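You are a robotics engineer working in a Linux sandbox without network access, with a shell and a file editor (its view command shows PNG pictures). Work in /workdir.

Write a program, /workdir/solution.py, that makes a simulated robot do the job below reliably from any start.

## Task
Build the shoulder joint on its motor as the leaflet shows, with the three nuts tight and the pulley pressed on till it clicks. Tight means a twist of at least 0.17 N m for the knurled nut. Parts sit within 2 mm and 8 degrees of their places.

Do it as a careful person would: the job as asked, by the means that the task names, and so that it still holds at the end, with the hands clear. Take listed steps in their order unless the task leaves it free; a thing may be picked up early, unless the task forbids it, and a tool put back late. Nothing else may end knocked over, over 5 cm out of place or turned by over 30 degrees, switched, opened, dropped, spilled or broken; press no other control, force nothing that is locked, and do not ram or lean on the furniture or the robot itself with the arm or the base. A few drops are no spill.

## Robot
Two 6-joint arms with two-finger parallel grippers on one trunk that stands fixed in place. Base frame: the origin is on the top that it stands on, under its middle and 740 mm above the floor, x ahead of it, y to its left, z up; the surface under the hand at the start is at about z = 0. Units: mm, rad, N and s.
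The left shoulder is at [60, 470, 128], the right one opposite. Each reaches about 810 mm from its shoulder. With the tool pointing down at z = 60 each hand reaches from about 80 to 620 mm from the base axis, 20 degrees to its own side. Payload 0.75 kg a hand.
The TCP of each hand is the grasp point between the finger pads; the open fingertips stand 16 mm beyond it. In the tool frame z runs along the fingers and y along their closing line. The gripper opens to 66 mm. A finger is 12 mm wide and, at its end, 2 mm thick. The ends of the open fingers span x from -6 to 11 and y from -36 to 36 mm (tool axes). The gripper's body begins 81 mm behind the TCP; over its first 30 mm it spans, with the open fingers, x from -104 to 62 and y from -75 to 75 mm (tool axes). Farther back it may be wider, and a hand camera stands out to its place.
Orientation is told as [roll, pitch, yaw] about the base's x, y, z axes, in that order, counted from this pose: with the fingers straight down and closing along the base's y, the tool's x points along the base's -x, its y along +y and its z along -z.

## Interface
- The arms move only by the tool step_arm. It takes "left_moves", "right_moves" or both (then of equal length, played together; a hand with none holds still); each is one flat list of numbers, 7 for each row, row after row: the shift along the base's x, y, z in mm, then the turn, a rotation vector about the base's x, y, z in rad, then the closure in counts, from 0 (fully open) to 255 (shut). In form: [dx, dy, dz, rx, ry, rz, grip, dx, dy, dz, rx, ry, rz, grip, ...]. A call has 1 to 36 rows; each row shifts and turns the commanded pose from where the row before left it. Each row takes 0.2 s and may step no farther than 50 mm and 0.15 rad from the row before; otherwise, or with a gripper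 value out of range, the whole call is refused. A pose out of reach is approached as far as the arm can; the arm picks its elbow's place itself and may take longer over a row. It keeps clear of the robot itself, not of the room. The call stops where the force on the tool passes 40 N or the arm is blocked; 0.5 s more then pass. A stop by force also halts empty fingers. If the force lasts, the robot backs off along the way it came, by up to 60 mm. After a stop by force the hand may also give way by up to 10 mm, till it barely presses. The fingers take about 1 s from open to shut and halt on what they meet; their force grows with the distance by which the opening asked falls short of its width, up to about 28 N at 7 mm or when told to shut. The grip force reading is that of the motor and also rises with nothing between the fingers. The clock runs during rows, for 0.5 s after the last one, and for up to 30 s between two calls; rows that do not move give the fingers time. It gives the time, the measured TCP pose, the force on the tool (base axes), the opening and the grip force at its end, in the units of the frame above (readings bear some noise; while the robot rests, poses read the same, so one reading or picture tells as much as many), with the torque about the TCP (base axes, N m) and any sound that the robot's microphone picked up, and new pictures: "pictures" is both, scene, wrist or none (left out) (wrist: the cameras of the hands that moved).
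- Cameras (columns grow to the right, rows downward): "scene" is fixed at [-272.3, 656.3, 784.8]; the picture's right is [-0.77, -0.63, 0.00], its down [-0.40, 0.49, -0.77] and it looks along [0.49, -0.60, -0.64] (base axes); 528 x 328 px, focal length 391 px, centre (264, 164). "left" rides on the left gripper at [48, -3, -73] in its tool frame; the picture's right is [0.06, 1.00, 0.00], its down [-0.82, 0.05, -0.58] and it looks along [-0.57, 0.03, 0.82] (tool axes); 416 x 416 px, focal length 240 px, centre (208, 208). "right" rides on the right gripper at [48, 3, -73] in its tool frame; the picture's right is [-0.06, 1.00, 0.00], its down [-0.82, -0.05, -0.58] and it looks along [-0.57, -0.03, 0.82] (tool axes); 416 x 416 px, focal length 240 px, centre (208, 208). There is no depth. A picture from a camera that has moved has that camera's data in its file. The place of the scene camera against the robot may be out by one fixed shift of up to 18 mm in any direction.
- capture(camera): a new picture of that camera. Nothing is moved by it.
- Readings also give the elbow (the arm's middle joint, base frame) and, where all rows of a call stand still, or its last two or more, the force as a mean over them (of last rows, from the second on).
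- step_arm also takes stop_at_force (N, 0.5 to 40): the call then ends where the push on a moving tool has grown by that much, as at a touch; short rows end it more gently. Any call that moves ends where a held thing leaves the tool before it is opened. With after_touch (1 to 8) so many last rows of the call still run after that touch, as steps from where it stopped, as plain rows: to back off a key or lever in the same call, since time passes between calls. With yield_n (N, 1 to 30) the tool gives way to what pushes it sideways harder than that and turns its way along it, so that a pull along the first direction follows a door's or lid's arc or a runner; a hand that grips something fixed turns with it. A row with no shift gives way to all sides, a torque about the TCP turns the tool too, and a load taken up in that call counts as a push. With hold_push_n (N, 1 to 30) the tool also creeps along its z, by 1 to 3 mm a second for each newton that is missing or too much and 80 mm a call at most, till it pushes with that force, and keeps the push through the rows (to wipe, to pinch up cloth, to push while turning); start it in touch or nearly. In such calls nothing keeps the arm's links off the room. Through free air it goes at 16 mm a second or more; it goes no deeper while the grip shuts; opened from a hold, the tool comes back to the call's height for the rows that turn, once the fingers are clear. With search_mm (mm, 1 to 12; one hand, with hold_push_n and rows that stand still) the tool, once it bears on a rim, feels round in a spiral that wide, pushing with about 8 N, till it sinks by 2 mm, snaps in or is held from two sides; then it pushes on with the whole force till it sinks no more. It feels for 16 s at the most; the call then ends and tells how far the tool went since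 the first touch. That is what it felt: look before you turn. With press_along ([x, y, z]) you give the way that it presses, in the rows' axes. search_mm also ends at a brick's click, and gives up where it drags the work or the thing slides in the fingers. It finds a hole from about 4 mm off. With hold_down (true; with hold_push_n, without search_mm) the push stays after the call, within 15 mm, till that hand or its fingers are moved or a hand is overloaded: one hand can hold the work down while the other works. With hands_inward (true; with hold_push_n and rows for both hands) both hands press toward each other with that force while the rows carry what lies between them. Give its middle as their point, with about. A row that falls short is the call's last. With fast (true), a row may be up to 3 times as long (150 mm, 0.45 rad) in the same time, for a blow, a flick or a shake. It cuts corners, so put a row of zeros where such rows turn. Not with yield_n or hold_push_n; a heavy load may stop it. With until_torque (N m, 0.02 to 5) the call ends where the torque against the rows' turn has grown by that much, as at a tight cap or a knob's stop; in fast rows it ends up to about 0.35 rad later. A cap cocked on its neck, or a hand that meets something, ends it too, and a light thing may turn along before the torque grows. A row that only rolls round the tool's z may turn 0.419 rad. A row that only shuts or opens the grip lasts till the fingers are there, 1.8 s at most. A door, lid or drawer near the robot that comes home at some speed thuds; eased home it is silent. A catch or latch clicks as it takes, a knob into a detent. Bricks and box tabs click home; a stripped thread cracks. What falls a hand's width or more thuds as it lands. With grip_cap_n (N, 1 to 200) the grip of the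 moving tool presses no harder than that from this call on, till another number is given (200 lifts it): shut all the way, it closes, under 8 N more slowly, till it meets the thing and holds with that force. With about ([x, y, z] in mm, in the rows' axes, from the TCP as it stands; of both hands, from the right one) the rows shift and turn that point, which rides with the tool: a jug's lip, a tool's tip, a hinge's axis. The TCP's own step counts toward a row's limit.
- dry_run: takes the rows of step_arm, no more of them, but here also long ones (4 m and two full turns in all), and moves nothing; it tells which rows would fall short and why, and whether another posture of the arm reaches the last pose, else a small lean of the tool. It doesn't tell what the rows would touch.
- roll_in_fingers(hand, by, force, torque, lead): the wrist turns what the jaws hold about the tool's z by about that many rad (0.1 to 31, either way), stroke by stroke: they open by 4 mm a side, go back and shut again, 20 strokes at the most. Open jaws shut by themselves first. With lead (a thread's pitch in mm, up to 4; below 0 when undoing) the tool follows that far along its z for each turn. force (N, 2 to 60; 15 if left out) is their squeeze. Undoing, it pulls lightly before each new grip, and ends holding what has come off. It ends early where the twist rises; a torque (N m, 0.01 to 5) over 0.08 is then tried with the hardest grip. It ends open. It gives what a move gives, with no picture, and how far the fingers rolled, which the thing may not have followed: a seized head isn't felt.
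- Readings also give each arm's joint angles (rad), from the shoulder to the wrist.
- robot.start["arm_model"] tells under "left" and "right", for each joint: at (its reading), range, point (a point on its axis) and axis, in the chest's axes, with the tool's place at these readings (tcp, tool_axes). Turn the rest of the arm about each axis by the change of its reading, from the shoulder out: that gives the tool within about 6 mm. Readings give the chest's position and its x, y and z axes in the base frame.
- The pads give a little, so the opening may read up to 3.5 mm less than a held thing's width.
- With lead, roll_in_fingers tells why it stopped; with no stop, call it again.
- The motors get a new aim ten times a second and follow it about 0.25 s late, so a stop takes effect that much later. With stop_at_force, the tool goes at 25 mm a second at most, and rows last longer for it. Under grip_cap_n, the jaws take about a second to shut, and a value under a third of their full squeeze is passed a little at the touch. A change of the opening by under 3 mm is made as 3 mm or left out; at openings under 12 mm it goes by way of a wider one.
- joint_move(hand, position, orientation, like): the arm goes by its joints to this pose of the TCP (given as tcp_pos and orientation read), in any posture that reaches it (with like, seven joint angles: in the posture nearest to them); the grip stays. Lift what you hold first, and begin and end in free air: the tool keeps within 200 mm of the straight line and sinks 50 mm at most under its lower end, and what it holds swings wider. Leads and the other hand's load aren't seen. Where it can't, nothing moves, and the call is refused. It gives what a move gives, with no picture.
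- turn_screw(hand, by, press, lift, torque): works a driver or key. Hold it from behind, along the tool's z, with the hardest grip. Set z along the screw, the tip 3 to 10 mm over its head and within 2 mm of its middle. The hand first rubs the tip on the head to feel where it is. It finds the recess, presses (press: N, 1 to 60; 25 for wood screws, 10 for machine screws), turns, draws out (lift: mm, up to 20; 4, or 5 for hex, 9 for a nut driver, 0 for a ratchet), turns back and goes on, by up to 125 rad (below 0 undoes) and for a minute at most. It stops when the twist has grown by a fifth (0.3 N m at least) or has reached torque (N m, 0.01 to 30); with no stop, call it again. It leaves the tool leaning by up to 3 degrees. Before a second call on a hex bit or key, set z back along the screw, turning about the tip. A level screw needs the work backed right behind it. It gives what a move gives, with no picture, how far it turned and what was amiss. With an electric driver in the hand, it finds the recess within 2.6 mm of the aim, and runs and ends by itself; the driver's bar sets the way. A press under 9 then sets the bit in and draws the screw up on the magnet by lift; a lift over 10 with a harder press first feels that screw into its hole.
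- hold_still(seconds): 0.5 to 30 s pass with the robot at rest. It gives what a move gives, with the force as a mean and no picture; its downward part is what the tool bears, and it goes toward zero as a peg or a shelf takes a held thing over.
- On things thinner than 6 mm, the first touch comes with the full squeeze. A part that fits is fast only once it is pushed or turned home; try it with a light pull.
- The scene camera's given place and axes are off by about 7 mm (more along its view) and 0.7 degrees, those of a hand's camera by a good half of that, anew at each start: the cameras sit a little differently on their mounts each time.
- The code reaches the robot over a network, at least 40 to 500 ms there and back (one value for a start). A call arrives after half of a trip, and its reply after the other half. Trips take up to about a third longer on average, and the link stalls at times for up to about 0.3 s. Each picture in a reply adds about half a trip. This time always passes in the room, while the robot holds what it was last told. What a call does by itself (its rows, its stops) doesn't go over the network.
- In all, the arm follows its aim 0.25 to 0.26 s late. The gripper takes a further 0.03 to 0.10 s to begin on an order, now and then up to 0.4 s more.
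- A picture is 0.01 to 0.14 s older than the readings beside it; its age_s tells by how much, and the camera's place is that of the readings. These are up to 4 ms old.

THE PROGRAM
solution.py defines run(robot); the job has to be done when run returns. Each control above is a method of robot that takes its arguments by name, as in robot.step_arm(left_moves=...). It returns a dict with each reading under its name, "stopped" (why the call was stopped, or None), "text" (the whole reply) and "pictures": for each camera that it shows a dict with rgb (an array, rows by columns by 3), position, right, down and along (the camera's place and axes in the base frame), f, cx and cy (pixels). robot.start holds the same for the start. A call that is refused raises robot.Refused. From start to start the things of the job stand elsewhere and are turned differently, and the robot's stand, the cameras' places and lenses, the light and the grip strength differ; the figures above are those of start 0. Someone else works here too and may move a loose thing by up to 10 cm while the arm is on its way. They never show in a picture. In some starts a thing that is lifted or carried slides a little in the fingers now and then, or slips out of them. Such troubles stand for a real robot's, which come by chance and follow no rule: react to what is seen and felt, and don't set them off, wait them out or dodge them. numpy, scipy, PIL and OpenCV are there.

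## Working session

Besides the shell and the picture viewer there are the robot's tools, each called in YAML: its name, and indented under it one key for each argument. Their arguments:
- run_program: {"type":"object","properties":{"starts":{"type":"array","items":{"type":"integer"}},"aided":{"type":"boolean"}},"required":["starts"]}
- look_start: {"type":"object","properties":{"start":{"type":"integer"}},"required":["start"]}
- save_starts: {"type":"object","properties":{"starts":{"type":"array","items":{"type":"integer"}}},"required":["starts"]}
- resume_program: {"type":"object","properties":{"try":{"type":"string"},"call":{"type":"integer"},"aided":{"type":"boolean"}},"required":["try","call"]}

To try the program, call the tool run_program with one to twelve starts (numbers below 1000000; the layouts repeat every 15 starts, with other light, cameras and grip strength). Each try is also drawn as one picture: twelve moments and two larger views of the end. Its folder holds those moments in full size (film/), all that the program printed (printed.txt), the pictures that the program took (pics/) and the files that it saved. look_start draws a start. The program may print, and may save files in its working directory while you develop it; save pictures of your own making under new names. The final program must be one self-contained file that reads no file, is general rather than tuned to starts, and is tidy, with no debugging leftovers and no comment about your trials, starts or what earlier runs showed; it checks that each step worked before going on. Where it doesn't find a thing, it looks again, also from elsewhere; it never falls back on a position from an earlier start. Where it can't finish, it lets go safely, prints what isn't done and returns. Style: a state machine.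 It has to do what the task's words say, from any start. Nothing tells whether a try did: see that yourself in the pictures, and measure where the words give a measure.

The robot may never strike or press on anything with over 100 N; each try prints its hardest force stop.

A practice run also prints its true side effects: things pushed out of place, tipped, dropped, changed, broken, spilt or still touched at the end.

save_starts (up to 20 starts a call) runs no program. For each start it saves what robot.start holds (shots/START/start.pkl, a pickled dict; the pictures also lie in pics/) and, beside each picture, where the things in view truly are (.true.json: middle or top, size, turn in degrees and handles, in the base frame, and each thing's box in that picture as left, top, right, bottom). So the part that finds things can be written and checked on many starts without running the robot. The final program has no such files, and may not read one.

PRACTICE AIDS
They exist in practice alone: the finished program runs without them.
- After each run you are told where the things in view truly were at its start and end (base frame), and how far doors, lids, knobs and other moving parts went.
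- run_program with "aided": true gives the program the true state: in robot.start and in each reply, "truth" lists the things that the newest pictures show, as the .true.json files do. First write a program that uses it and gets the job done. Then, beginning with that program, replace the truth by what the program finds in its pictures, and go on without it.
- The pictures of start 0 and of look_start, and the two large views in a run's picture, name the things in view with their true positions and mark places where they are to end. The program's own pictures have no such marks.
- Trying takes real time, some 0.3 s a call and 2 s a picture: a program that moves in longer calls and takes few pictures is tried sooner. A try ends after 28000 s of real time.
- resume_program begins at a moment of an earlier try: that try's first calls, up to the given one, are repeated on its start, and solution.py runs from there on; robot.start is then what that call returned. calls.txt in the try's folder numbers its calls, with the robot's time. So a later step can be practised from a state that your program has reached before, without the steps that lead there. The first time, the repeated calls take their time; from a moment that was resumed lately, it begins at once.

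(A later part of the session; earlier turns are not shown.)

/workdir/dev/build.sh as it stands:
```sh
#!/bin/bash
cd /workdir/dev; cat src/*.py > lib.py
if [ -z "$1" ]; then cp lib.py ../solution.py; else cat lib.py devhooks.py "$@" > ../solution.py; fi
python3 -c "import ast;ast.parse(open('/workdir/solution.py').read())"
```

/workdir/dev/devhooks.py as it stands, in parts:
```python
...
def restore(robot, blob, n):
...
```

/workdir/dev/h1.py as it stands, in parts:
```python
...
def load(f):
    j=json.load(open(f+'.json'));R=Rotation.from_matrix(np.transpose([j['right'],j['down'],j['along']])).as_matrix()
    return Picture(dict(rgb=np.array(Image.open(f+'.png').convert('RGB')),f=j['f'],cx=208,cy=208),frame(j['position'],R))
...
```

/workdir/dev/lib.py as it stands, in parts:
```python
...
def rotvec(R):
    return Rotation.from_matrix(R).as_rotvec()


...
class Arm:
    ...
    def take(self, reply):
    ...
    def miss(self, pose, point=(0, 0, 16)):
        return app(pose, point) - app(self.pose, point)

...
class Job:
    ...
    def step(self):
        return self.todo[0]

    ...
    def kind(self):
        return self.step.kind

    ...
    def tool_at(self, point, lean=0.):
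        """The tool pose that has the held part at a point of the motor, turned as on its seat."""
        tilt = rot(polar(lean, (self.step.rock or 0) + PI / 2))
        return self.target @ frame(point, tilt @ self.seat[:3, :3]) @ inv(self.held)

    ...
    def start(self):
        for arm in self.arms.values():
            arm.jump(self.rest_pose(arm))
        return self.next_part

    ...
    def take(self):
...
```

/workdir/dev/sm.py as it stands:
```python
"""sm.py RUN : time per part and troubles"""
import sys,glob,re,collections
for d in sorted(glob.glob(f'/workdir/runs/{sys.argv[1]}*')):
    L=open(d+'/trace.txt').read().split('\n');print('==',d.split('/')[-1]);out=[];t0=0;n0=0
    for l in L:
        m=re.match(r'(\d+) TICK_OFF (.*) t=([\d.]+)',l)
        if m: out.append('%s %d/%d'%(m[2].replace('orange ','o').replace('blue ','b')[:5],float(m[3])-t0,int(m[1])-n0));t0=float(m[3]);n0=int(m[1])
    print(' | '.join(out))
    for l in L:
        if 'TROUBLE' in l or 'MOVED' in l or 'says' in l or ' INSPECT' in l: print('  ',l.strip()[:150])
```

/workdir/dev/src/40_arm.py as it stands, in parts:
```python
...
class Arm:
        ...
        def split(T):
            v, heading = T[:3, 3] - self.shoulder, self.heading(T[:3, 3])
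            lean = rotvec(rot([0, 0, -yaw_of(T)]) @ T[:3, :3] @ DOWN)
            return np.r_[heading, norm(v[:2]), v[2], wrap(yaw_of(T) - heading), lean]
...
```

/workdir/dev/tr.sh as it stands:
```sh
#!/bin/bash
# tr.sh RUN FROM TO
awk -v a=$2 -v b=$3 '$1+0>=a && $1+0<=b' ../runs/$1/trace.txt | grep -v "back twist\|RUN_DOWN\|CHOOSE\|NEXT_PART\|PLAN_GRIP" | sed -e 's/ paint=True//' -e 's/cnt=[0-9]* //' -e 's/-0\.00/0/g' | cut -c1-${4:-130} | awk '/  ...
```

```bash
cd /workdir/dev; ls ../runs | tail -15; python3 sm.py 024 | cut -c1-330 | head -90
```

```text
020_start7
021_start7
022_start7
023_start7
024_start0
024_start1
024_start10
024_start12
024_start13
024_start14
024_start3
024_start5
024_start6
024_start8
025_start10
== 024_start0
ocam 100/44 | rolle 39/20 | rolle 43/27 | rolle 46/25 | rolle 39/23 | rolle 36/23 | rolle 35/19 | odisc 116/49 | washe 45/29 | bcam 34/20 | bdisc 51/29 | hub 55/28 | sleev 46/26 | sleev 50/33 | sleev 42/26 | cover 42/26 | nut 182/114 | nut 173/114
   637 MOTOR MOVED
== 024_start1
ocam 99/44 | rolle 34/19 | rolle 37/21 | rolle 37/22 | rolle 38/22 | rolle 35/20 | rolle 43/26 | odisc 137/59 | washe 38/19 | bcam 34/19 | bdisc 53/26 | hub 56/24 | sleev 54/34 | sleev 36/22 | sleev 67/30 | cover 51/30 | nut 189/127 | nut 173/109 | nut 215/146 | pulle 58/33
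   541 MOTOR MOVED
   598 MOTOR MOVED
   619 MOTOR MOVED
   636 MOTOR MOVED
   733 MOTOR MOVED
   819 MOTOR MOVED
   847 step_arm says: heard: snap
   851 INSPECT pulley t=1489.5
== 024_start10
ocam 95/40 | rolle 51/33 | rolle 47/30 | rolle 38/22 | rolle 33/20 | rolle 44/26 | rolle 44/24
   240 TROUBLE why=the orange disc does not go on
   259 TROUBLE why=the orange disc does not go on
   287 TROUBLE why=the orange disc does not go on
   323 TROUBLE why=the orange disc does not go on
   349 TROUBLE why=the orange disc does not go on
   369 TROUBLE why=the orange disc does not go on
   396 TROUBLE why=the orange disc does not go on
== 024_start12
ocam 92/40 | rolle 43/26 | rolle 33/20 | rolle 31/16 | rolle 35/22 | rolle 38/24
   153 TROUBLE why=no roller was found
   161 TROUBLE why=no roller was found
   169 TROUBLE why=no roller was found
   177 TROUBLE why=no roller was found
   185 TROUBLE why=no roller was found
   193 TROUBLE why=no roller was found
   201 TROUBLE why=no roller was found
== 024_start13
ocam 90/37 | rolle 41/26 | rolle 37/24 | rolle 42/28 | rolle 43/26 | rolle 35/21 | rolle 30/18 | odisc 98/39 | washe 41/24 | bcam 38/22 | bdisc 50/26 | hub 55/33 | sleev 40/22 | sleev 43/28 | sleev 49/34 | cover 40/23 | nut 213/142
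   292 dry_run says: right hand would fall short: row 9, 10 (row 9: the arm would meet the robot's body; short by 24.0 mm and 0.035 rad; no clear posture
   293 dry_run says: right hand would fall short: row 11 (row 11: the arm would meet the robot's body; short by 14.0 mm and 0.0 rad; no clear posture rea
   502 TROUBLE why=the fingers missed the nut
   505 INSPECT nut t=894.8
   506 TROUBLE why=the nut is not home
== 024_start14
ocam 109/45 | rolle 44/23 | rolle 56/26 | rolle 57/32 | rolle 38/20 | rolle 34/17 | rolle 41/22 | odisc 163/65 | washe 42/20 | bcam 43/23 | bdisc 58/26 | hub 69/28 | sleev 76/41 | sleev 52/26 | sleev 38/20 | cover 39/20 | nut 198/116
   486 MOTOR MOVED
   516 MOTOR MOVED
== 024_start3

   3 step_arm says: stopped in row 1 (left hand): the arm was blocked; the commanded pose is now the measured one
   3 TROUBLE why=the left arm stopped short (stopped in row 1 (left hand): the arm was blocked; the commanded pose is now the measured one)
   3 TROUBLE why=a pose is out of reach
   3 TROUBLE why=a pose is out of reach
   3 TROUBLE why=a pose is out of reach
   3 TROUBLE why=a pose is out of reach
   3 TROUBLE why=a pose is out of reach
   3 TROUBLE why=a pose is out of reach
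   4 step_arm says: left hand out of reach, approached as far as the arm can: row 2 (row 2: joint 3, 5 at its end (1 is at the shoulder); short by 10.0 m
   4 TROUBLE why=the left arm stopped short (out of reach)
== 024_start5
ocam 118/44 | rolle 39/19 | rolle 50/26 | rolle 41/20 | rolle 43/22 | rolle 51/26 | rolle 51/25 | odisc 139/50 | washe 58/29 | bcam 45/21 | bdisc 61/26 | hub 61/27 | sleev 60/30 | sleev 49/24 | sleev 53/26 | cover 63/33 | nut 196/103 | nut 239/126
   309 dry_run says: right hand would fall short: row 9, 10 (row 9: the arm would meet the robot's body; short by 14.0 mm and 0.017 rad; no clear posture
   310 dry_run says: right hand would fall short: row 11 (row 11: the arm would meet the robot's body; short by 26.0 mm and 0.0 rad; no clear posture rea
   560 step_arm says: stopped in row 7 (left hand): the held thing left the tool; the commanded pose is now the measured one
   560 TROUBLE why=the left arm stopped short (stopped in row 7 (left hand): the held thing left the tool; the commanded pose is now the measured one)
   597 MOTOR MOVED
   623 MOTOR MOVED
   684 TROUBLE why=the nut is not where it was seen
   694 TROUBLE why=the nut is not where it was seen
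== 024_start6
ocam 105/48 | rolle 40/24 | rolle 39/23 | rolle 34/20 | rolle 35/23 | rolle 47/32 | rolle 48/30 | odisc 121/54 | washe 37/22 | bcam 54/35 | bdisc 48/28 | hub 57/30 | sleev 42/26 | sleev 41/27 | sleev 39/26 | cover 47/29 | nut 222/161
   500 TROUBLE why=the thread has not taken the nut
   548 MOTOR MOVED
   573 MOTOR MOVED
   592 MOTOR MOVED
   600 MOTOR MOVED
   716 MOTOR MOVED
== 024_start8
ocam 118/46 | rolle 40/18 | rolle 35/15 | rolle 45/21 | rolle 44/22 | rolle 44/21
   148 TROUBLE why=no roller was found
   156 TROUBLE why=no roller was found
   164 TROUBLE why=no roller was found
   172 TROUBLE why=no roller was found
   180 TROUBLE why=no roller was found
   188 TROUBLE why=no roller was found
   196 TROUBLE why=no roller was found
```

```bash
cd /workdir/dev; cat > st.py <<'E'
"""st.py RUN : calls and robot time per state and kind"""
import sys,glob,re,collections
C=collections.defaultdict(lambda:[0,0.,0])
for d in sorted(glob.glob(f'/workdir/runs/{sys.argv[1]}*')):
    last=None
    for l in open(d+'/trace.txt'):
        m=re.match(r'(\d+) ([A-Z_]+) (.*) t=([\d.]+)',l)
        if m:
            n,t=int(m[1]),float(m[4])
            if last: 
                c=C[last[0]];c[0]+=n-last[1];c[1]+=t-last[2];c[2]+=1
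            last=((m[2], m[3] if m[2] in ('INSERT',) else ''),n,t)
for k,c in sorted(C.items(),key=lambda kv:-kv[1][1]): print(k,'n',c[2],'calls/each %.1f'%(c[0]/c[2]),'t/each %.1f'%(c[1]/c[2]),'tot',int(c[1]))
E
python3 st.py 024_start1_ ; python3 st.py 024 | head -40; ls ../runs/024_start1*/ | head; ls ../runs/024_start1/pics | wc -l
```

```text
('REGRIP', '') n 112 calls/each 8.0 t/each 11.4 tot 1277
('TAKE', '') n 133 calls/each 5.6 t/each 8.8 tot 1164
('SURVEY', '') n 34 calls/each 6.1 t/each 29.1 tot 987
('ALIGN', '') n 138 calls/each 4.4 t/each 5.8 tot 798
('APPROACH', '') n 134 calls/each 1.0 t/each 5.9 tot 795
('CARRY', '') n 138 calls/each 1.0 t/each 5.1 tot 704
('NEXT_PART', '') n 151 calls/each 1.5 t/each 4.6 tot 698
('RELEASE', '') n 126 calls/each 3.0 t/each 4.4 tot 556
('INSERT', 'roller') n 52 calls/each 6.1 t/each 9.6 tot 498
('INSERT', 'orange disc') n 13 calls/each 18.8 t/each 37.3 tot 484
('RUN_DOWN', '') n 100 calls/each 2.0 t/each 4.2 tot 419
('INSERT', 'sleeve') n 18 calls/each 9.9 t/each 15.7 tot 282
('CHECK', '') n 126 calls/each 1.0 t/each 1.5 tot 192
('TIGHTEN', '') n 10 calls/each 12.8 t/each 18.8 tot 188
('INSERT', 'orange cam') n 9 calls/each 8.0 t/each 11.9 tot 107
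('INSERT', 'blue disc') n 6 calls/each 8.2 t/each 16.2 tot 97
('INSERT', 'hub') n 6 calls/each 7.8 t/each 13.9 tot 83
('INSERT', 'cover') n 6 calls/each 8.8 t/each 13.6 tot 81
('INSERT', 'blue cam') n 6 calls/each 7.5 t/each 11.8 tot 70
('CATCH_THREAD', '') n 15 calls/each 3.0 t/each 4.5 tot 67
('FIND_PINS', '') n 6 calls/each 3.7 t/each 10.5 tot 62
('INSERT', 'washer') n 6 calls/each 5.7 t/each 9.1 tot 54
('START', '') n 10 calls/each 2.0 t/each 3.5 tot 35
('RECOVER', '') n 30 calls/each 0.5 t/each 1.0 tot 30
('INSERT', 'nut') n 15 calls/each 1.2 t/each 1.8 tot 26
('FINISH', '') n 5 calls/each 1.0 t/each 4.2 tot 21
('GIVE_UP', '') n 4 calls/each 1.2 t/each 2.8 tot 11
('PRESS', '') n 1 calls/each 5.0 t/each 10.1 tot 10
('INSPECT', '') n 2 calls/each 1.0 t/each 3.9 tot 7
('INSERT', 'pulley') n 1 calls/each 4.0 t/each 6.9 tot 6
('REACH_NUT', '') n 1 calls/each 3.0 t/each 5.0 tot 5
('CHOOSE', '') n 134 calls/each 0.0 t/each 0.0 tot 0
('PLAN_GRIP', '') n 134 calls/each 1.0 t/each 0.0 tot 0
('TICK_OFF', '') n 126 calls/each 0.0 t/each 0.0 tot 0
('RESUME', '') n 23 calls/each 0.0 t/each 0.0 tot 0
../runs/024_start1/:
calls.txt
film
film.png
log.pkl
pics
printed.txt
solution.py
trace.txt

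372
```

```bash
cd /workdir/dev; python3 - <<'E'
import pickle,glob,numpy as np
np.set_printoptions(precision=2,suppress=True,linewidth=200)
L=pickle.load(open('../runs/024_start3/log.pkl','rb'))['log']
for l in L[:3]:
    print(l['name'],{k:v for k,v in l['args'].items() if 'moves' not in k}); print(l['reply']['text'][:1500]); print()
for d in sorted(glob.glob('../shots/*/start.pkl'),key=lambda s:int(s.split('/')[-2])):
    s=pickle.load(open(d,'rb'))
    print(d.split('/')[-2],*[(np.array(s[h+'_tcp_pos']),np.array(s[h+'_joint angles'])[[0,1,3,5,6]]) for h in ('left','right')])
print(s['arm_model']['left']['range'])
E
```

```text
joint_move {'hand': 'left', 'position': [250.0, 300.0, 220.0], 'orientation': [0.0, 0.0, -0.73], 'like': [0.729745314513165, -0.3429051039899933, 0.0, 1.9498217220698713, -7.138149927019329e-05, 1.535513641400174, -0.0009223197298446221]}
t: 2.8
left_tcp_pos: [425.0, 123.9, 281.7]
left_orientation: [-0.009, -0.068, -0.684]
left_ft_force: [-6.1, 4.3, -7.9]
left_ft_torque: [0.08, 0.06, 0.1]
left_finger_gap: 66.0
left_gripper_force: 0.1
left_joint angles: [0.757, 0.838, 0.0, 0.021, 0.003, 2.217, 0.075]
left_elbow: [251.1, 289.9, 285.0]
right_tcp_pos: [371.9, -306.3, 228.0]
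right_orientation: [-0.007, 0.018, 0.004]
right_ft_force: [-1.3, 0.3, -0.1]
right_ft_torque: [-0.07, -0.01, -0.04]
right_finger_gap: 66.0
right_gripper_force: 0.0
right_joint angles: [0.482, -0.012, 0.0, 1.587, 0.002, 1.587, 0.478]
right_elbow: [109.0, -444.1, 429.0]
chest position: [0.0, -0.2, 128.0]
chest axes: [[1.0, 0.0, 0.0], [0.0, 1.0, 0.0], [0.0, 0.0, 1.0]]

joint_move {'hand': 'right', 'position': [250.0, -300.0, 220.0], 'orientation': [0.0, 0.0, 0.73], 'like': [0.7300496660772705, -0.3429431961154292, 0.0, 1.9500420520038855, 9.555142862240316e-05, 1.5352528025033085, -0.0008034596852026022]}
t: 4.3
left_tcp_pos: [425.1, 124.0, 281.7]
left_orientation: [-0.009, -0.068, -0.683]
left_ft_force: [-5.9, 4.9, -7.4]
left_ft_torque: [0.09, 0.09, 0.12]
left_finger_gap: 66.0
left_gripper_force: 0.1
left_joint angles: [0.757, 0.836, 0.0, 0.021, 0.003, 2.217, 0.075]
left_elbow: [251.1, 289.9, 285.0]
right_tcp_pos: [251.6, -300.0, 216.4]
right_orientation: [0.0, 0.016, 0.719]
right_ft_force: [4.6, 3.7, 3.8]
right_ft_torque: [-0.05, 0.04, -0.07]
right_finger_gap: 66.0
right_gripper_force: 0.0
right_joint angles: [0.726, -0.328, 0.0, 1.95, 0.0, 1.538, 0.005]
right_elbow: [29.9, -497.0, 431.2]
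chest position: [0.0, -0.2, 128.0]
chest axes: [[1.0, 0.0, 0.0], [0.0, 1.0, 0.0], [0.0, 0.0, 1.0]]

step_arm {}
t: 6.3
left_tcp_pos: [425.3, 124.2, 281.7]
left_orientation: [-0.007, -0.068, -0.683]
left_ft_force: [-3.6, 2.6, -3.4]
left_mean force: [-5.39, 4.32, -7.17]
left_ft_torque: [0.02, 0.1, -0.01]
left_finger_gap: 15.3
left_gripper_force: 0.0
left_joint angles: [0.757, 0.836, 0.0, 0.023, 0.003, 2.217, 0.075]
left_elbow: [251.1, 289.9, 285.0]
right_tcp_pos: [251.2, -300.1, 215.9]
right_orientation: [0.0, 0.014, 0.721]
right_ft_force: [1.0, 1.7, 1.8]
right_mean force: [4.53, 3.8, 2.99]
right_ft_torque: [-0.03, 0.09, -0.01]
right_finger_gap: 66.0
right_gripper_force: 0.1
right_joint angles: [0.726, -0.328, 0.0, 1.951, 0.0, 1.534, 0.005]
right_elbow: [29.9, -497.0, 431.2]
left joints allow a turn about the tool's z of: [0.0, 0.0]
chest position: [0.0, -0.2, 128.0]
chest axes: [[1.0, 0.0, 0.0], [0.0, 1.0, 0.0], [0.0, 0.0, 1.0]]
stops so far: 1
stopped in row 1 (left hand): the arm was blocked; the commanded pose is now the measured one

0 (array([395.2, 470.1, 202. ]), array([ 0.  , -0.07,  1.73,  1.49,  0.  ])) (array([ 275.6, -353.6,  356.5]), array([ 0.5 , -0.28,  1.43,  2.01,  0.49]))
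1 (array([394.3, 471.1, 201.8]), array([-0.  , -0.07,  1.74,  1.49, -0.01])) (array([ 311.4, -280.1,  324.3]), array([ 0.65, -0.09,  1.35,  1.9 ,  0.64]))
2 (array([286.9,  27. , 225.3]), array([1.1 , 0.57, 0.74, 1.85, 1.09])) (array([ 308.9, -281.5,  257.9]), array([ 0.65, -0.14,  1.63,  1.67,  0.64]))
3 (array([353.3,  30.6, 207.1]), array([0.98, 0.9 , 0.19, 2.1 , 0.98])) (array([ 372. , -307.1,  228.3]), array([ 0.48, -0.01,  1.59,  1.59,  0.48]))
4 (array([287.4,  19. , 225.6]), array([1.1 , 0.62, 0.66, 1.89, 1.09])) (array([ 320.2, -269.4,  288.4]), array([ 0.66, -0.07,  1.45,  1.78,  0.65]))
5 (array([287.1,  20.1, 225.7]), array([1.1 , 0.61, 0.67, 1.89, 1.09])) (array([ 360.1, -268.8,  227.9]), array([0.59, 0.02, 1.55, 1.6 , 0.58]))
6 (array([287.1,  12.4, 225.4]), array([1.11, 0.66, 0.58, 1.93, 1.1 ])) (array([ 329.5, -430. ,  259. ]), array([ 0.15, -0.27,  1.76,  1.67,  0.15]))
7 (array([280.4,  69.7, 269.9]), array([1.07, 0.41, 0.85, 1.9 , 1.06])) (array([ 407.1, -306.9,  228.1]), array([0.44, 0.09, 1.45, 1.61, 0.44]))
8 (array([317.8, 154.7, 227. ]), array([0.89, 0.18, 1.35, 1.64, 0.88])) (array([ 323.2, -139.3,  226.8]), array([0.9 , 0.24, 1.27, 1.66, 0.89]))
9 (array([288.3,   4.6, 225.8]), array([1.11, 0.74, 0.43, 1.99, 1.11])) (array([ 413.7, -421.1,  252.5]), array([0.14, 0.01, 1.48, 1.67, 0.14]))
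10 (array([286.9,  24.2, 225.5]), array([1.1 , 0.59, 0.71, 1.87, 1.09])) (array([ 347.5, -321.7,  291.6]), array([ 0.47, -0.09,  1.46,  1.79,  0.47]))
11 (array([320.5, 147.3, 226.5]), array([0.89, 0.2 , 1.31, 1.65, 0.88])) (array([ 321.7, -143.3,  227.1]), array([0.9 , 0.22, 1.29, 1.66, 0.89]))
12 (array([337.6, 100.7, 225.8]), array([0.93, 0.39, 1.03, 1.74, 0.92])) (array([ 298.7, -188.2,  253.1]), array([0.87, 0.05, 1.43, 1.68, 0.86]))
13 (array([347.6,  60.2, 225.9]), array([0.96, 0.59, 0.7 , 1.87, 0.95])) (array([ 332.8, -253.2,  283.8]), array([ 0.67, -0.01,  1.39,  1.78,  0.67]))
14 (array([394.7, 471.3, 202.4]), array([-0.  , -0.07,  1.73,  1.49, -0.01])) (array([ 299.7, -292. ,  341.4]), array([ 0.64, -0.12,  1.33,  1.96,  0.64]))
[[-3.05433, 3.05433], [-1.81514, 1.22173], [0.0, 0.0], [0.03491, 3.10669], [-3.05433, 3.05433], [-1.8326, 2.19911], [-3.05433, 3.05433]]
```

```bash
cd /workdir/dev; ./tr.sh 024_start1 460 600 170
```

```text
  461 check score=0.66 d=[0.14 -0.69 6.19 -0.79 0.62 0] | score=0.63 d=[0.36 0.26 -0.07 -0.02 -0.13 0.02]
  471 regrip left=36.90 held=[2.48 -0.05 17.84] gap=23.80 tilt=0.18
  473 spin turn=4.79 left=32.12 twist=0.15 gap=23.70 off=[1.12 -0.35 5.29]
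473 REGRIP nut t=911.8
  476 check score=0.67 d=[0.08 -0.56 5.18 -0.50 0.35 0] | score=0.63 d=[0.51 0.24 0.02 -0.04 -0.08 0.13]
  484 regrip left=32.28 held=[1.44 -0.07 19.51] gap=23.40 tilt=0.19
  486 spin turn=4.79 left=27.49 twist=0.13 gap=23.30 off=[2.13 0.68 5.11]
486 REGRIP nut t=929.8
  489 check score=0.68 d=[0.23 -0.81 4.87 -1.14 0.49 0] | score=0.65 d=[0.31 0.31 0.18 -0.04 -0.07 0.01]
  492 regrip left=28.74 held=[2.59 -0.69 20.04] gap=23.20 tilt=0.46
  494 spin turn=4.80 left=23.94 twist=0.10 gap=23.20 off=[2.92 1.07 7.50]
494 REGRIP nut t=943.0
  497 check score=0.58 d=[0.15 -0.56 3.84 -0.57 0.22 0] | score=0.64 d=[0.20 0.16 0.11 -0.09 -0.06 0.02]
  501 regrip left=24.02 held=[2.10 -0.20 19.78] gap=23.40 tilt=1.10
  503 spin turn=4.80 left=19.22 twist=0.09 gap=23.30 off=[-0.17 -0.45 2.75]
503 REGRIP nut t=957.5
  506 check score=0.60 d=[0.03 -0.30 2.65 0.02 0.07 0] | score=0.63 d=[0.41 0.67 -0.06 -0.07 -0.10 0.29]
  514 regrip left=18.20 held=[1.96 -0.32 19.37] gap=23.50 tilt=0.97
  516 spin turn=4.79 left=13.40 twist=0.13 gap=23.40 off=[0.75 0.11 4.90]
516 REGRIP nut t=975.6
  519 check score=0.63 d=[0.09 -0.38 2.09 0.12 0.05 0] | score=0.62 d=[0.44 0.58 -0.12 -0.02 -0.10 0.29]
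  524 regrip left=13.30 held=[2.20 -0.11 20.44] gap=23.50 tilt=1.42
  526 spin turn=4.79 left=8.51 twist=0.12 gap=23.40 off=[0.73 0.59 1.38]
526 REGRIP nut t=990.6
  529 check score=0.64 d=[0.24 -0.67 1.64 -0.61 0.08 0] | score=0.62 d=[0.19 0.71 0.03 -0.08 -0.03 0.37]
  536 regrip left=9.23 held=[1.94 0.72 19.52] gap=23.50 tilt=1.94
  538 spin turn=4.79 left=4.44 twist=0.09 gap=23.40 off=[0.04 2.42 1.45]
538 REGRIP nut t=1007.8
  541 motor score=0.59 d=[-0.20 1.63 -0.08 -0.03 -0.10 1.48]
  541 MOTOR MOVED 
  541 check score=0.59 d=[0.11 -0.32 0.54 0.07 0.16 0] | 
  544 regrip left=4.03 held=[4.86 -0.39 20.68] gap=23.40 tilt=3.38
544 TIGHTEN nut t=1016.4
  545 turn twist=0.01 raw=0.12 left=3.73 gap=23.40 off=[-0.17 2.91 0.48] roll=2.09
  546 turn twist=-0.01 raw=0.10 left=3.43 gap=23.40 off=[-0.28 3.02 0.46] roll=1.79
  547 turn twist=0.00 raw=0.11 left=3.13 gap=23.40 off=[-0.05 3.03 0.66] roll=1.49
  548 turn twist=0.04 raw=0.15 left=2.83 gap=23.40 off=[-0.10 3.08 0.71] roll=1.19
  549 turn twist=-0.05 raw=0.06 left=2.53 gap=23.40 off=[0.32 2.90 0.49] roll=0.90
  550 turn twist=0.00 raw=0.11 left=2.23 gap=23.40 off=[0.21 2.62 0.61] roll=0.60
  551 turn twist=-0.03 raw=0.08 left=1.93 gap=23.40 off=[0.27 2.75 0.50] roll=0.30
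  552 turn twist=0.03 raw=0.14 left=1.63 gap=23.40 off=[0.27 2.41 0.68] roll=0.01
  553 turn twist=0.02 raw=0.13 left=1.33 gap=23.40 off=[0.34 2.16 0.55] roll=-0.28
  554 turn twist=-0.01 raw=0.10 left=1.03 gap=23.30 off=[0.11 2.13 0.42] roll=-0.58
  555 turn twist=0.05 raw=0.16 left=0.73 gap=23.30 off=[0.19 2.03 0.26] roll=-0.88
  556 turn twist=0.17 raw=0.28 left=0.43 gap=23.30 off=[0.15 2.04 0.28] roll=-1.17
  557 turn twist=0.12 raw=0.23 left=0.36 gap=23.40 off=[0.08 2.13 0.28] roll=-1.23
  558 turn twist=0.17 raw=0.28 left=0.29 gap=23.40 off=[-0.21 2.21 0.18] roll=-1.29
  559 turn twist=0.23 raw=0.34 left=0.22 gap=23.40 off=[-0.19 2.44 0.19] roll=-1.36
  560 turn twist=0.18 raw=0.29 left=0.15 gap=23.50 off=[-0.06 2.63 0.18] roll=-1.41
560 RELEASE nut t=1039.1
563 CHECK nut t=1043.2
  564 check score=0.60 d=[-0.22 -0.09 0.69 0.11 -0.14 0] | score=0.61 d=[0.06 0.87 0.43 -0.24 0.13 0.07]
564 TICK_OFF nut t=1044.6
  565 choose kind=nut cost=52.62 at=[348.73 180.68 0.17] roll=-1.83 lean=0.00
565 APPROACH nut t=1044.6
  566 refit score=0.77 d=[-1.77 -0.76 0.40 0.00 -0.02 0] z=0.57
566 TAKE nut t=1050.3
  568 refit score=0.79 d=[-0.25 0.10 -0.34 0 0.01 0] z=0.23
  570 take gap=23.70 force=29.50 off=[-0.33 -0.20 -0.52]
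  571 held score=0.76 d=[0.20 -0.06 -0.35 -0.07 0.05 0] gap=23.70
571 CARRY nut t=1058.0
  572 held score=0.48 d=[-0.24 -0.05 0.17 -0.14 0.53 0.00] gap=23.70
  572 motor score=0.56 d=[-0.42 -0.07 -0.21 -0.22 -0.30 -0.31]
572 ALIGN nut t=1064.0
  573 held score=0.69 d=[-0.16 -0.09 0.06 -0.30 0.46 0] gap=23.70
  573 motor score=0.55 d=[-0.59 -0.29 0.10 -0.25 -0.11 -0.25]
  574 hover off=[0.11 -0.33 2.26]
574 INSERT nut t=1069.0
  575 sink off=[-1.24 0.02 0.50] z=40.30 Fz=2.20
575 CATCH_THREAD nut t=1070.4
  577 spin turn=2.35 left=35.65 twist=0.09 gap=23.50 off=[1.06 0.92 7.39]
  578 pull rose=-0.01 Fz=-7.40
578 REGRIP nut t=1074.7
  581 check score=0.70 d=[0.17 -0.43 5.65 0.27 -0.06 0.00] | score=0.72 d=[-0.52 0.06 0.35 -0.17 0.12 0.32]
  584 regrip left=35.59 held=[1.51 -0.45 19.44] gap=23.70 tilt=0.84
  586 spin turn=4.79 left=30.80 twist=0.14 gap=23.30 off=[-0.61 0.11 5.80]
586 REGRIP nut t=1087.7
  589 check score=0.68 d=[0.18 -0.43 4.97 0.30 0.14 0] | score=0.71 d=[-0.71 0.08 0.33 -0.19 -0.04 0.97]
  593 regrip left=30.96 held=[1.87 -0.23 20.33] gap=23.50 tilt=1.23
  595 spin turn=4.79 left=26.17 twist=0.13 gap=23.40 off=[-1.99 -0.10 5.29]
595 REGRIP nut t=1101.7
  598 motor score=0.64 d=[-1.37 0.17 0.32 0.01 0.01 1.29]
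  598 MOTOR MOVED 
  598 check score=0.68 d=[0.20 -0.64 4.46 -0.23 -0.13 0.00] | 
```

```bash
cd /workdir/dev; ./tr.sh 024_start6 486 520 150; grep -h -B3 "pull rose" ../runs/024*/trace.txt | grep -v "CATCH\|^--" | cut -c1-110; cat x5.py; ./tr.sh 024_start5 552 566 200; ./tr.sh 024_start1 820 860 170
```

```text
  486 held score=0.75 d=[0.03 0 -0.38 0.15 0.25 0.00] gap=23.80
  486 motor score=0.74 d=[0.15 0.96 0.18 -0.25 -0.35 -0.04]
486 ALIGN nut t=859.9
  487 held score=0.74 d=[-0.03 -0.01 -0.06 -0.19 0.24 0.00] gap=23.80
  487 motor score=0.74 d=[-0.45 0.86 0.15 -0.32 -0.24 -0.24]
  495 hover off=[0.50 0.09 1.77]
495 INSERT nut t=869.5
  496 sink off=[1.28 -0.37 1.41] z=41.21 Fz=3.20
  497 sink off=[0.14 0.03 -0.21] z=39.59 Fz=-1.50
497 CATCH_THREAD nut t=872.3
  499 spin turn=2.39 left=35.61 twist=0.08 gap=23.80 off=[5.45 1.77 7.38]
  500 pull rose=7.77 Fz=-0.70
  500 TROUBLE why=the thread has not taken the nut
500 RECOVER nut t=876.3
501 RESUME nut t=878.3
501 CARRY nut t=878.3
  502 held score=0.76 d=[0.02 0 -0.01 0.05 -0.15 0.00] gap=23.80
  502 motor score=0.73 d=[-0.08 0.99 0.28 -0.23 -0.31 -0.07]
502 ALIGN nut t=884.7
  503 held score=0.75 d=[-0.12 -0.07 0.11 -0.27 0.27 0.00] gap=23.80
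  503 motor score=0.75 d=[-0.16 0.92 0.21 -0.26 -0.22 -0.21]
  511 hover off=[0.07 -0.66 0.84]
511 INSERT nut t=894.1
  512 sink off=[0.30 -0.30 -0.81] z=38.99 Fz=-0.80
512 CATCH_THREAD nut t=895.5
  514 spin turn=2.39 left=35.61 twist=0.08 gap=23.40 off=[1.60 0.23 5.52]
  515 pull rose=0.13 Fz=-9.30
515 REGRIP nut t=899.5
  518 check score=0.67 d=[0.11 -0.23 5.28 -0.33 0.97 0] | score=0.70 d=[0.65 0.39 0.44 0.01 -0.19 0.04]
  459 sink off=[0.06 0.11 0.13] z=39.93 Fz=-0.80
  461 spin turn=2.43 left=35.57 twist=0.10 gap=23.40 off=[0.80 0.37 6.25]
  462 pull rose=0.03 Fz=-4.40
  576 sink off=[0.12 0.70 0.22] z=40.02 Fz=1.10
  578 spin turn=2.47 left=35.53 twist=0.11 gap=23.20 off=[1.58 1.78 6.83]
  579 pull rose=-0.06 Fz=-4.30
  693 sink off=[-0.29 -0.23 0.37] z=40.17 Fz=3.50
  695 spin turn=2.37 left=35.63 twist=0.14 gap=23.80 off=[1.21 0.08 6.72]
  696 pull rose=0.00 Fz=-5.80
  455 sink off=[0.07 -0.54 0.47] z=40.27 Fz=0.20
  457 spin turn=2.41 left=35.59 twist=0.09 gap=23.90 off=[0.88 -0.41 6.28]
  458 pull rose=0.00 Fz=-5.70
  575 sink off=[-1.24 0.02 0.50] z=40.30 Fz=2.20
  577 spin turn=2.35 left=35.65 twist=0.09 gap=23.50 off=[1.06 0.92 7.39]
  578 pull rose=-0.01 Fz=-7.40
  683 sink off=[-0.41 -0.20 0.17] z=39.97 Fz=4.50
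  685 spin turn=1.36 left=36.64 twist=0.13 gap=23.80 off=[0.72 0.08 7.01]
  686 pull rose=0.00 Fz=-6.90
  444 sink off=[0.38 -0.07 -0.31] z=39.49 Fz=5.80
  446 spin turn=2.48 left=35.52 twist=0.10 gap=23.70 off=[1.10 1.00 6.38]
  447 pull rose=0.29 Fz=-7.40
  594 sink off=[-0.01 -0.19 0.60] z=40.40 Fz=7.90
  596 spin turn=2.46 left=35.54 twist=0.13 gap=23.70 off=[0.81 1.28 7.02]
  597 pull rose=0.09 Fz=-9.60
  471 sink off=[-0.09 -0.66 -0.54] z=39.26 Fz=-0.50
  473 spin turn=2.43 left=35.57 twist=0.12 gap=23.70 off=[0.87 0.47 5.95]
  474 pull rose=1.27 Fz=-13.70
  585 sink off=[0.09 0.25 0.50] z=40.30 Fz=5.90
  587 spin turn=2.38 left=35.62 twist=0.11 gap=23.40 off=[1.17 1.57 6.98]
  588 pull rose=-0.15 Fz=-9.70
  462 sink off=[0.40 -0.13 -0.32] z=39.48 Fz=3.40
  464 spin turn=2.41 left=35.59 twist=0.13 gap=23.30 off=[0.66 0.12 6.29]
  465 pull rose=0.10 Fz=-8.00
  580 sink off=[0.17 0.35 0.14] z=39.94 Fz=1.70
  582 spin turn=2.43 left=35.57 twist=0.11 gap=23.30 off=[0.33 0.70 6.89]
  583 pull rose=0.21 Fz=-11.30
  497 sink off=[0.14 0.03 -0.21] z=39.59 Fz=-1.50
  499 spin turn=2.39 left=35.61 twist=0.08 gap=23.80 off=[5.45 1.77 7.38]
  500 pull rose=7.77 Fz=-0.70
  512 sink off=[0.30 -0.30 -0.81] z=38.99 Fz=-0.80
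  514 spin turn=2.39 left=35.61 twist=0.08 gap=23.40 off=[1.60 0.23 5.52]
  515 pull rose=0.13 Fz=-9.30
  654 sink off=[-0.79 -0.05 -0.22] z=39.58 Fz=3.10
  656 spin turn=2.48 left=35.52 twist=0.10 gap=23.90 off=[0.78 0.71 6.50]
  657 pull rose=0.13 Fz=-5.70
def _restore(robot, blob, n, _r=restore):
    job, state = _r(robot, blob, n)
    job.drags = []; job.afresh()
    for a in job.arms.values():
        a.clicks = 0; a.astray = False
        for s in a.stock: s.height = s.kind.rest
    return job, state
restore = _restore
SETBACKS = 2
_tick = Job.tick_off
def tick_off(self):
    r = _tick(self)
    if len(self.todo) == 2: self.todo.pop(0)
    return r
Job.tick_off = tick_off
  552 choose kind=nut cost=32.76 at=[327.56 281.53 0.07] roll=-0.95 lean=0.00
552 APPROACH nut t=1184.9
  554 refit score=0.60 d=[0.30 0.77 -0.29 0 0.01 0] z=-0.22
554 TAKE nut t=1195.5
  556 refit score=0.72 d=[-0.09 -0.25 0.12 0.00 0.01 0] z=-0.10
  559 take gap=23.90 force=29.50 off=[0.44 -0.56 -0.69]
    560 step_arm says: stopped in row 7 (left hand): the held thing left the tool; the commanded pose is now the measured one
  560 TROUBLE why=the left arm stopped short (stopped in row 7 (left hand): the held thing left the tool; the commanded pose is now the measured one)
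560 RECOVER nut t=1206.5
564 RESUME nut t=1213.0
  565 choose kind=nut cost=16.50 at=[310.79 231.20 -0.07] roll=-0.81 lean=0.00
565 APPROACH nut t=1213.0
  566 refit score=0.52 d=[0.25 0.20 -0.20 -0.01 0.01 0] z=-0.27
566 TAKE nut t=1217.1
  821 choose kind=pulley cost=0.03 at=[205.56 -359.13 0.29] roll=0.05 lean=0.00
821 APPROACH pulley t=1438.8
  822 refit score=0.71 d=[-0.76 0.50 1.37 0 0.00 0] z=1.66
822 TAKE pulley t=1442.6
  824 refit score=0.75 d=[-0.07 -0.30 0.62 -0.01 -0.05 0.00] z=2.28
  828 take gap=38.50 force=29.90 off=[0.21 -0.05 -0.75]
  829 held score=0.80 d=[0.19 -0.06 -0.37 -0.08 -0.65 0] gap=38.50
829 CARRY pulley t=1452.5
  830 held score=0.75 d=[-0.04 -0.04 -0.03 -0.39 -2.22 0] gap=38.50
  830 motor score=0.69 d=[-0.07 -0.04 -0.25 0.00 0.04 0.01]
830 ALIGN pulley t=1458.2
  831 held score=0.72 d=[0.14 -0.07 -0.10 -0.28 -0.51 0] gap=38.50
  831 motor score=0.70 d=[0 -0.37 -0.09 0.01 0.00 0.02]
  838 hover off=[0.38 0.32 2.76]
838 INSERT pulley t=1467.0
  839 sink off=[-0.34 0.11 2.17] z=57.67 Fz=1.90
  840 sink off=[-0.43 0.15 1.97] z=57.47 Fz=2.70
  841 rock off=[0.49 0.23 0.79] z=56.29 Fz=0.30
  842 rock off=[-1.33 1.14 -0.45] z=55.05 Fz=-0.30
842 PRESS pulley t=1473.9
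  843 push force=3 F=[-1.2, 1.6, 4.3] z=[-0.85 0.87 51.08] clicks=0 tilt=3.03
  844 push force=6 F=[1.0, 5.1, 13.9] z=[-1.05 0.98 50.27] clicks=0 tilt=2.91
  845 push force=9 F=[0.2, 2.3, 16.3] z=[-1.09 0.75 50.26] clicks=0 tilt=2.81
  846 push force=12 F=[-1.3, -1.0, 18.7] z=[-1.16 0.69 50.15] clicks=0 tilt=2.70
    847 step_arm says: heard: snap
  847 push force=15 F=[-1.7, -8.9, 17.6] z=[-0.70 0.62 49.16] clicks=1 tilt=2.80
847 RELEASE pulley t=1484.0
850 CHECK pulley t=1488.5
  851 check score=0.84 d=[-0.57 0.12 2.04 2.64 2.26 -0.01] | score=0.79 d=[-0.07 -0.35 -0.15 -0.03 0.02 0.04]
851 INSPECT pulley t=1489.5
  852 check score=0.82 d=[-0.76 0.12 1.14 -0.14 -0.56 0] | score=0.78 d=[-0.14 -0.19 0.01 0 0.04 0.05]
852 TICK_OFF pulley t=1491.5
852 FINISH  t=1491.5
853 REPORT  t=1495.8
```

```bash
cd /workdir/dev; cat > se.py <<'E'
"""se.py RUN : settle traces of long ALIGN states"""
import sys,glob,pickle,zlib,base64,re
exec(open('lib.py').read()); exec(open('devhooks.py').read())
class R: start={};Refused=Exception
for d in sorted(glob.glob(f'/workdir/runs/{sys.argv[1]}*')):
    D=pickle.load(open(d+'/log.pkl','rb'));log={l['n']:l for l in D['log']};keys=list(D['states'])
    for a,b in zip(keys,keys[1:]):
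        if a[1]=='align' and b[1]=='insert' and b[0]-a[0]>=int(sys.argv[2]):
            job,_=restore(R,base64.b64encode(zlib.compress(D['states'][b])),0);arm=job.arm
            print(d.split('/')[-1],a[0],job.kind.name,'trim',arm.trim*1000)
            pose=job.tool_at(job.step.entry+(0,0,2.5),job.step.lean);q=None
            for n in range(a[0]+1,b[0]+1):
                arm.take(log[n]['reply']);print('   ',arm.miss(pose,job.held[:3,3]),'turn %.1f'%(1000*rotvec(pose[:3,:3]@arm.pose[:3,:3].T)[2]),'dq',(arm.q-q)*1000 if q is not None else '');q=arm.q
E
./build.sh _cfg.py; python3 se.py 024_start6 8 | head -70; python3 se.py 024_start1/ 8 | head -50
```

```text
024_start6 285 blue cam trim [[-0.82 -3.04  2.88 -3.2  -4.63  2.22]
 [-1.07 -0.52  0.4  -0.63 -0.45 -1.46]]
    [-1.17 -0.13 -0.74] turn -0.5 dq 
    [ 0.62 -1.27  1.8 ] turn -3.2 dq [ 0.02  5.32 -0.26  6.59  6.13  1.1 ]
    [-0.36 -0.05  0.8 ] turn -3.9 dq [-0.11 -0.11 -3.28 -2.65 -2.22  1.29]
    [ 0.86  0.78 -0.77] turn -5.1 dq [-0.11 -3.18 -0.01  6.75 -1.35 -0.43]
    [ 0.53  0.45 -0.61] turn -5.1 dq [-0.09  0.19  0.24 -1.7   0.69  0.27]
    [ 0.53  0.55 -0.51] turn -5.1 dq [ 0.05  0.43 -0.38 -0.   -0.06  0.05]
    [-0.17 -1.75 -0.44] turn -3.5 dq [-0.26 -0.51  1.12 -5.34  7.89 -0.75]
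    [ 0.55  1.21 -0.66] turn -3.9 dq [  0.03   0.12  -1.01   6.8  -10.84  -0.96]
    [ 0.12 -0.56 -0.35] turn -5.4 dq [-0.79  0.42  0.4  -2.27  6.64  1.09]
024_start6 486 nut trim [[-0.18 -3.47  3.39 -0.73 -5.97  1.96]
 [-0.89 -0.49  0.61 -0.98 -0.87 -0.48]]
    [-0.66  0.28 -0.2 ] turn -1.1 dq 
    [ 0.3  -2.14  0.33] turn -1.9 dq [ 0.5  -1.07  3.69 -0.01  8.28  1.34]
    [-0.19 -0.9  -0.47] turn -1.7 dq [ 0.57 -0.05 -2.59 -2.03 -3.4   0.25]
    [-0.2  -0.55 -0.96] turn -1.6 dq [ 0.15 -0.55 -0.62 -0.01 -0.84  0.07]
    [-0.67  1.4  -0.46] turn -2.6 dq [-1.05  1.3  -0.61  2.95 -8.74  0.02]
    [-0.13 -1.34 -0.85] turn -1.9 dq [-0.02 -0.62 -0.24 -0.91 13.   -0.69]
    [-0.13 -0.23  1.27] turn -1.3 dq [ 0.54  3.5   0.66 -0.01 -6.19 -0.08]
    [-0.68 -0.44  0.93] turn -1.5 dq [-0.25 -0.3  -0.59 -1.99  0.91 -0.13]
    [-0.21  0.46  0.73] turn -1.0 dq [-0.35 -0.72  0.67  4.01 -3.9  -0.82]
024_start6 502 nut trim [[-0.47 -3.55  3.01 -0.96 -5.5   2.34]
 [-0.88 -0.95  0.45 -1.43 -1.86 -0.86]]
    [ 0.76 -0.29 -1.63] turn 3.6 dq 
    [-0.54  0.76  0.23] turn 3.5 dq [ -0.16   1.3    3.87  -4.02 -10.2   -0.04]
    [-0.11 -1.05 -0.41] turn 2.9 dq [-0.13 -3.04  3.35 -0.    5.68  0.41]
    [0.66 1.89 0.16] turn 3.1 dq [  0.39   2.26  -2.09   5.95 -10.25   0.23]
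    [ 0.18 -0.73  0.39] turn 3.3 dq [ 0.29 -2.27  4.81 -5.97  6.5   0.1 ]
    [ 0.17 -0.7  -1.71] turn 2.6 dq [ 0.    0.22 -7.4  -0.02  7.15  0.67]
    [-0.45  0.77 -0.37] turn 4.3 dq [-0.39  2.85 -0.71  0.07 -6.98 -2.06]
    [-0.54  0.13 -3.49] turn 1.8 dq [ -0.45   1.74 -13.62  -0.05  15.76   2.03]
    [0.63 0.25 1.65] turn 3.2 dq [ 0.48 13.86 -8.31  4.05  6.57 -0.93]Traceback (most recent call last):
  File "/workdir/dev/se.py", line 6, in <module>
    D=pickle.load(open(d+'/log.pkl','rb'));log={l['n']:l for l in D['log']};keys=list(D['states'])
                  ~~~~^^^^^^^^^^^^^^^^^^^
NotADirectoryError: [Errno 20] Not a directory: '/workdir/runs/024_start1/calls.txt/log.pkl'
```

```bash
cd /workdir/dev; cat v.py; cat h3.py | head -60; cat pf.py | head -50; cat ld.py
```

```text
"""v.py RUN n1 n2 ... [scale=2] : shows pictures of these calls"""
from ld import *
import sys
o=dict(a.split('=') for a in sys.argv[2:] if '=' in a);R=Run(sys.argv[1]);ims=[]
for a in sys.argv[2:]:
    if '=' in a: continue
    p=R.pic(int(a));h=float(o.get('half',0))
    ims.append(draw(p,[],int(o.get('scale',2)),app(p.tool,(4,0,float(o.get('z',20)))) if h else None,h))
sheet(ims,int(o.get('cols',2)))
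from pf import *
R=Run('022_start7')
def pul(r,h,r0,z0,ft): return Shape().solid(r,h-ft,h).solid(r-2,0,h).ring(r0,z0).ring(r,h).ring(r,h-ft)
def pul2(r,h,r0): return Shape().solid(r,h-1,h).solid(r-2,0,h).solid(r0,0,1).ring(r0,0).ring(r,h)
ps=[R.pic(n) for n in (296,298)]
T=locate(ps,PULLEY.shape,np.r_[350,-314.5,-.3],[0],12)
G=[(ps,T)]
S,V=pfit(pul2,dict(r=20,h=13,r0=20),G,zs=.3,start=2)
st=pickle.load(open(R.dir+'/log.pkl','rb'))['states']
grip=pickle.loads(st[296,'take'])['job']['grip'][1]
for name,sh in (('old',PULLEY.shape),('new',S)):
  for n in (304,305,306,316,317,318,319,320):
    try: p=R.pic(n)
    except Exception as e: continue
    T0=p.tool@grip
    f=p.fit(sh,T0,(1,1,.8,.03,.03,.001));f=p.fit(sh,f.pose,(1,1,.8,.03,.03,.001));d=diff(inv(T0)@f.pose);d[3:]*=57.3
    print(name,n,round(f.score,2),d)
    if name=='new' and n in(304,306,318,320): V.append((p,f.pose))
sheet([draw(p,[(S,T)],4,app(T,(0,0,6)),65) for p,T in V],3)
from ld import *
def pfit(make,par,groups,prior={},iters=10,zs=1.,show=None,start=4):
    """groups: list of (pictures, pose). Fits shape parameters, one pose a group and a small camera error a picture."""
    keys=list(par);v=np.array([par[k] for k in keys],float);v0=v.copy();K=len(keys)
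    poses=[T for _,T in groups];z0=[T[2,3] for T in poses];views=[(g,p) for g,(ps,_) in enumerate(groups) for p in ps];cam=np.zeros((len(views),6))
    for it in range(iters):
        N=K+6*len(groups)+6*len(views);H=np.zeros((N,N));b=np.zeros(N);sc=[]
        for i,k in enumerate(keys): w=1/prior.get(k,3)**2;H[i,i]+=w;b[i]-=w*(v[i]-v0[i])
        for g,T in enumerate(poses):
            sl=slice(K+6*g,K+6*g+6);W=np.diag(1/np.array([20,20,zs,.004,.004,1])**2);H[sl,sl]+=W;b[sl]-=W@diff(inv(upright((*T[:2,3],z0[g]),yaw_of(T)))@T)
        S=make(**dict(zip(keys,v)));Sd=[make(**dict(zip(keys,v+1e-4*e))) for e in np.eye(K)];reach=max(.8,start*.7**it)
        for k,(g,p) in enumerate(views):
            T=poses[g]@bump(cam[k]);P,uv,n=p.outline(S,T);sg=slice(K+6*g,K+6*g+6);sv=slice(K+6*len(groups)+6*k,K+6*len(groups)+6*k+6)
            W=np.diag(1/np.array([.3,.3,.2,.002,.002,.002])**2);H[sv,sv]+=W;b[sv]-=W@cam[k]
            if len(P)<10: continue
            eye=app(inv(T),p.pose[:3,3]);A0=S.all_edges(eye)[0]
            from scipy.spatial import cKDTree
            j=cKDTree(A0).query(P)[1];d,w=p.nearest_edges(uv,n,reach);sc.append((w*np.exp(-(d/.85)**2)).mean());w=w/(1+(d/(.6*reach))**2)**2
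            L=p.leverage(T,P,n);A=np.zeros((len(P),N));A[:,sg]=L;A[:,sv]=L
            for i in range(K):
                A1=Sd[i].all_edges(eye)[0]
                if len(A1)==len(A0): A[:,i]=(L[:,:3]*(A1-A0)[j]).sum(1)/1e-4
            H+=A.T@(A*w[:,None]);b+=A.T@(w*d)
        x=np.linalg.solve(H,b);v+=x[:K];poses=[T@bump(x[K+6*g:K+6*g+6]) for g,T in enumerate(poses)];cam+=x[K+6*len(groups):].reshape(-1,6)
    sd=np.sqrt(np.diag(np.linalg.inv(H)))
    print(', '.join('%s=%.2f(%.2f)'%t for t in zip(keys,v,sd)),'| dz',np.array([T[2,3] for T in poses])-z0,'yaw',np.degrees([yaw_of(T) for T in poses]),'scores',np.array(sc))
    return S,[(p,poses[g]@bump(cam[k])) for k,(g,p) in enumerate(views)]
def locate(ps,shape,at,yaws,reach=60):
    best=Fit(None)
    for yaw in yaws:
        T=upright(at,yaw);T=ps[0].slide(shape,T,reach);c=ps[0].pose[:3,3];T[:3,3]=c+(T[:3,3]-c)*(at[2]-c[2])/(T[2,3]-c[2])
        f=ps[0].fit(shape,T,(5,5,1,.003,.003,.3));best=max(best,f,key=lambda f:f.score)
    T=best.pose;T[2,3]=at[2];return T
def groups(runs,name,shape,yaws,z):
    G=[]
    for R in runs:
        C=[n for n in R.tags('close') if name in n['name']]
        if C: ps=[R.pic(n['n']) for n in C];G.append((ps,locate(ps,shape,np.r_[C[0]['at'][:2],z],yaws)))
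    return G
def tube(r,h,bore,ch=0): return Shape().post(r,0,h-ch).ring(r,0).ring(r,h-ch).ring(bore,h)
def cam(e,r,h,bore,flat,m0,m1,mw,mz):
    a=np.arccos(flat/bore);w=bore*np.sin(a)
    s=Shape().post(r,0,h,e).ring(r,0,e).ring(r,h,e).ring(bore,h,start=-PI/2+a,end=1.5*PI-a)
    s.line((-w,-flat,h),(-mw-.3,-flat,h),2).line((w,-flat,h),(mw+.3,-flat,h),2)
    return s.line((-mw,-m0,h+mz),(-mw,-m1,h+mz),10).line((mw,-m0,h+mz),(mw,-m1,h+mz),10).line((-mw,-m1,h+mz),(mw,-m1,h+mz),3)
def lobes(R,rr,e,n=220):
    t=np.arange(n)*2*PI/n;c=R*np.exp(1j*t)-e*np.exp(6j*t);d=1j*(R*np.exp(1j*t)-6*e*np.exp(6j*t));d/=abs(d);c=c+1j*d*rr
    return np.c_[c.real,c.imag,0*t],np.c_[d.real,d.imag,0*t]
def disc(rr,e,h,bore,rh,hr,ha):
    P,D=lobes(35,rr,e);s=Shape().curve(P+[0,0,h],D).ring(bore,h)
from lib import *
import pickle,glob,json,time
from PIL import Image
np.set_printoptions(precision=2,suppress=True,linewidth=220)
class Run:
    def __init__(s,name):
        s.dir=sorted(glob.glob(f'/workdir/runs/{name}*'))[0];d=pickle.load(open(s.dir+'/log.pkl','rb'));s.log,s.notes=d['log'],d['notes']
        fs=sorted(glob.glob(s.dir+'/pics/*.png'),key=lambda f:int(f.split('/')[-1].split('_')[0]));s.file={}
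        for h in('left','right','scene'):
            ns=[l['n'] for l in s.log if h in l['pics']];f=[x for x in fs if x.endswith(h+'.png')]
            if ns: s.file.update({(n,h):x for n,x in zip(ns,f[len(f)-len(ns):])})
    def tags(s,tag,**k): return [n for n in s.notes if n['tag']==tag and all(n.get(a)==b for a,b in k.items())]
    def pic(s,n,masked=True):
        note=[x for x in s.tags('pic') if x['n']==n][-1]
        p=Picture(dict(rgb=np.array(Image.open(s.file[n,note['hand']]).convert('RGB')),f=note['f'],cx=208,cy=208),note['pose']);p.note=note;p.n=n
        p.tool=note['pose']@inv(note['mount'])
        for side in(-1,1)*masked: p.hide(app(p.tool,np.vstack([finger_corners(note['gap'],side,h) for h in(0,74)])))
        return p
def draw(p,items=(),scale=3,at=None,half=70,mask=False):
    im=np.clip(p.image,0,255).astype(np.uint8)
    if mask: im=np.where(p.hidden[...,None]>0,im//2+np.array([0,0,90],np.uint8),im)
    im=cv2.resize(im,None,fx=scale,fy=scale,interpolation=cv2.INTER_CUBIC)
    for shape,T in items:
        P,uv,n=p.outline(shape,T)
        if len(P)==0: continue
        d,w=p.nearest_edges(uv,n,.8);w=w*np.exp(-(d/.85)**2)
        for q,k in zip(uv,w): im[tuple(np.round((q+.5)*scale-.5).astype(int)[::-1])]=(255*(1-k),255*k,0)
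    if at is not None:
        u,v=np.round(p.project(np.array(at,float))*scale).astype(int);h=int(half*scale);im=np.pad(im,((h,h),(h,h),(0,0)));u=int(np.clip(u,0,416*scale));v=int(np.clip(v,0,416*scale));im=im[v:v+2*h,u:u+2*h]
    im=np.ascontiguousarray(im[::-1,::-1]);cv2.putText(im,str(getattr(p,'n','')),(3,14),0,.5,(255,255,0));return im
def sheet(ims,cols,fn='/workdir/tmp/m.png'):
    ims=list(ims);h=max(i.shape[0] for i in ims);w=max(i.shape[1] for i in ims);ims=[np.pad(i,((0,h-i.shape[0]),(0,w-i.shape[1]),(0,0))) for i in ims]
    while len(ims)%cols: ims.append(np.zeros_like(ims[0]))
    cv2.imwrite(fn,np.vstack([np.hstack(ims[i:i+cols]) for i in range(0,len(ims),cols)])[...,::-1])
```

```bash
cd /workdir/dev; python3 v.py 024_start1/ 822 824 831 851 852 scale=3 half=90 cols=3 z=40 2>&1 | tail -3; ls /workdir/runs/024_start1/pics | tail -5
```

```text
    s.dir=sorted(glob.glob(f'/workdir/runs/{name}*'))[0];d=pickle.load(open(s.dir+'/log.pkl','rb'));s.log,s.notes=d['log'],d['notes']
                                                                       ~~~~^^^^^^^^^^^^^^^^^^^^^^^
NotADirectoryError: [Errno 20] Not a directory: '/workdir/runs/024_start1/calls.txt/log.pkl'
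893_right.png
913_right.json
913_right.png
914_right.json
914_right.png
```

```bash
cd /workdir/dev; python3 v.py 024_start1 822 824 831 851 852 scale=3 half=90 cols=3 z=40 2>&1 | tail -3
```

```text
(no output)
```

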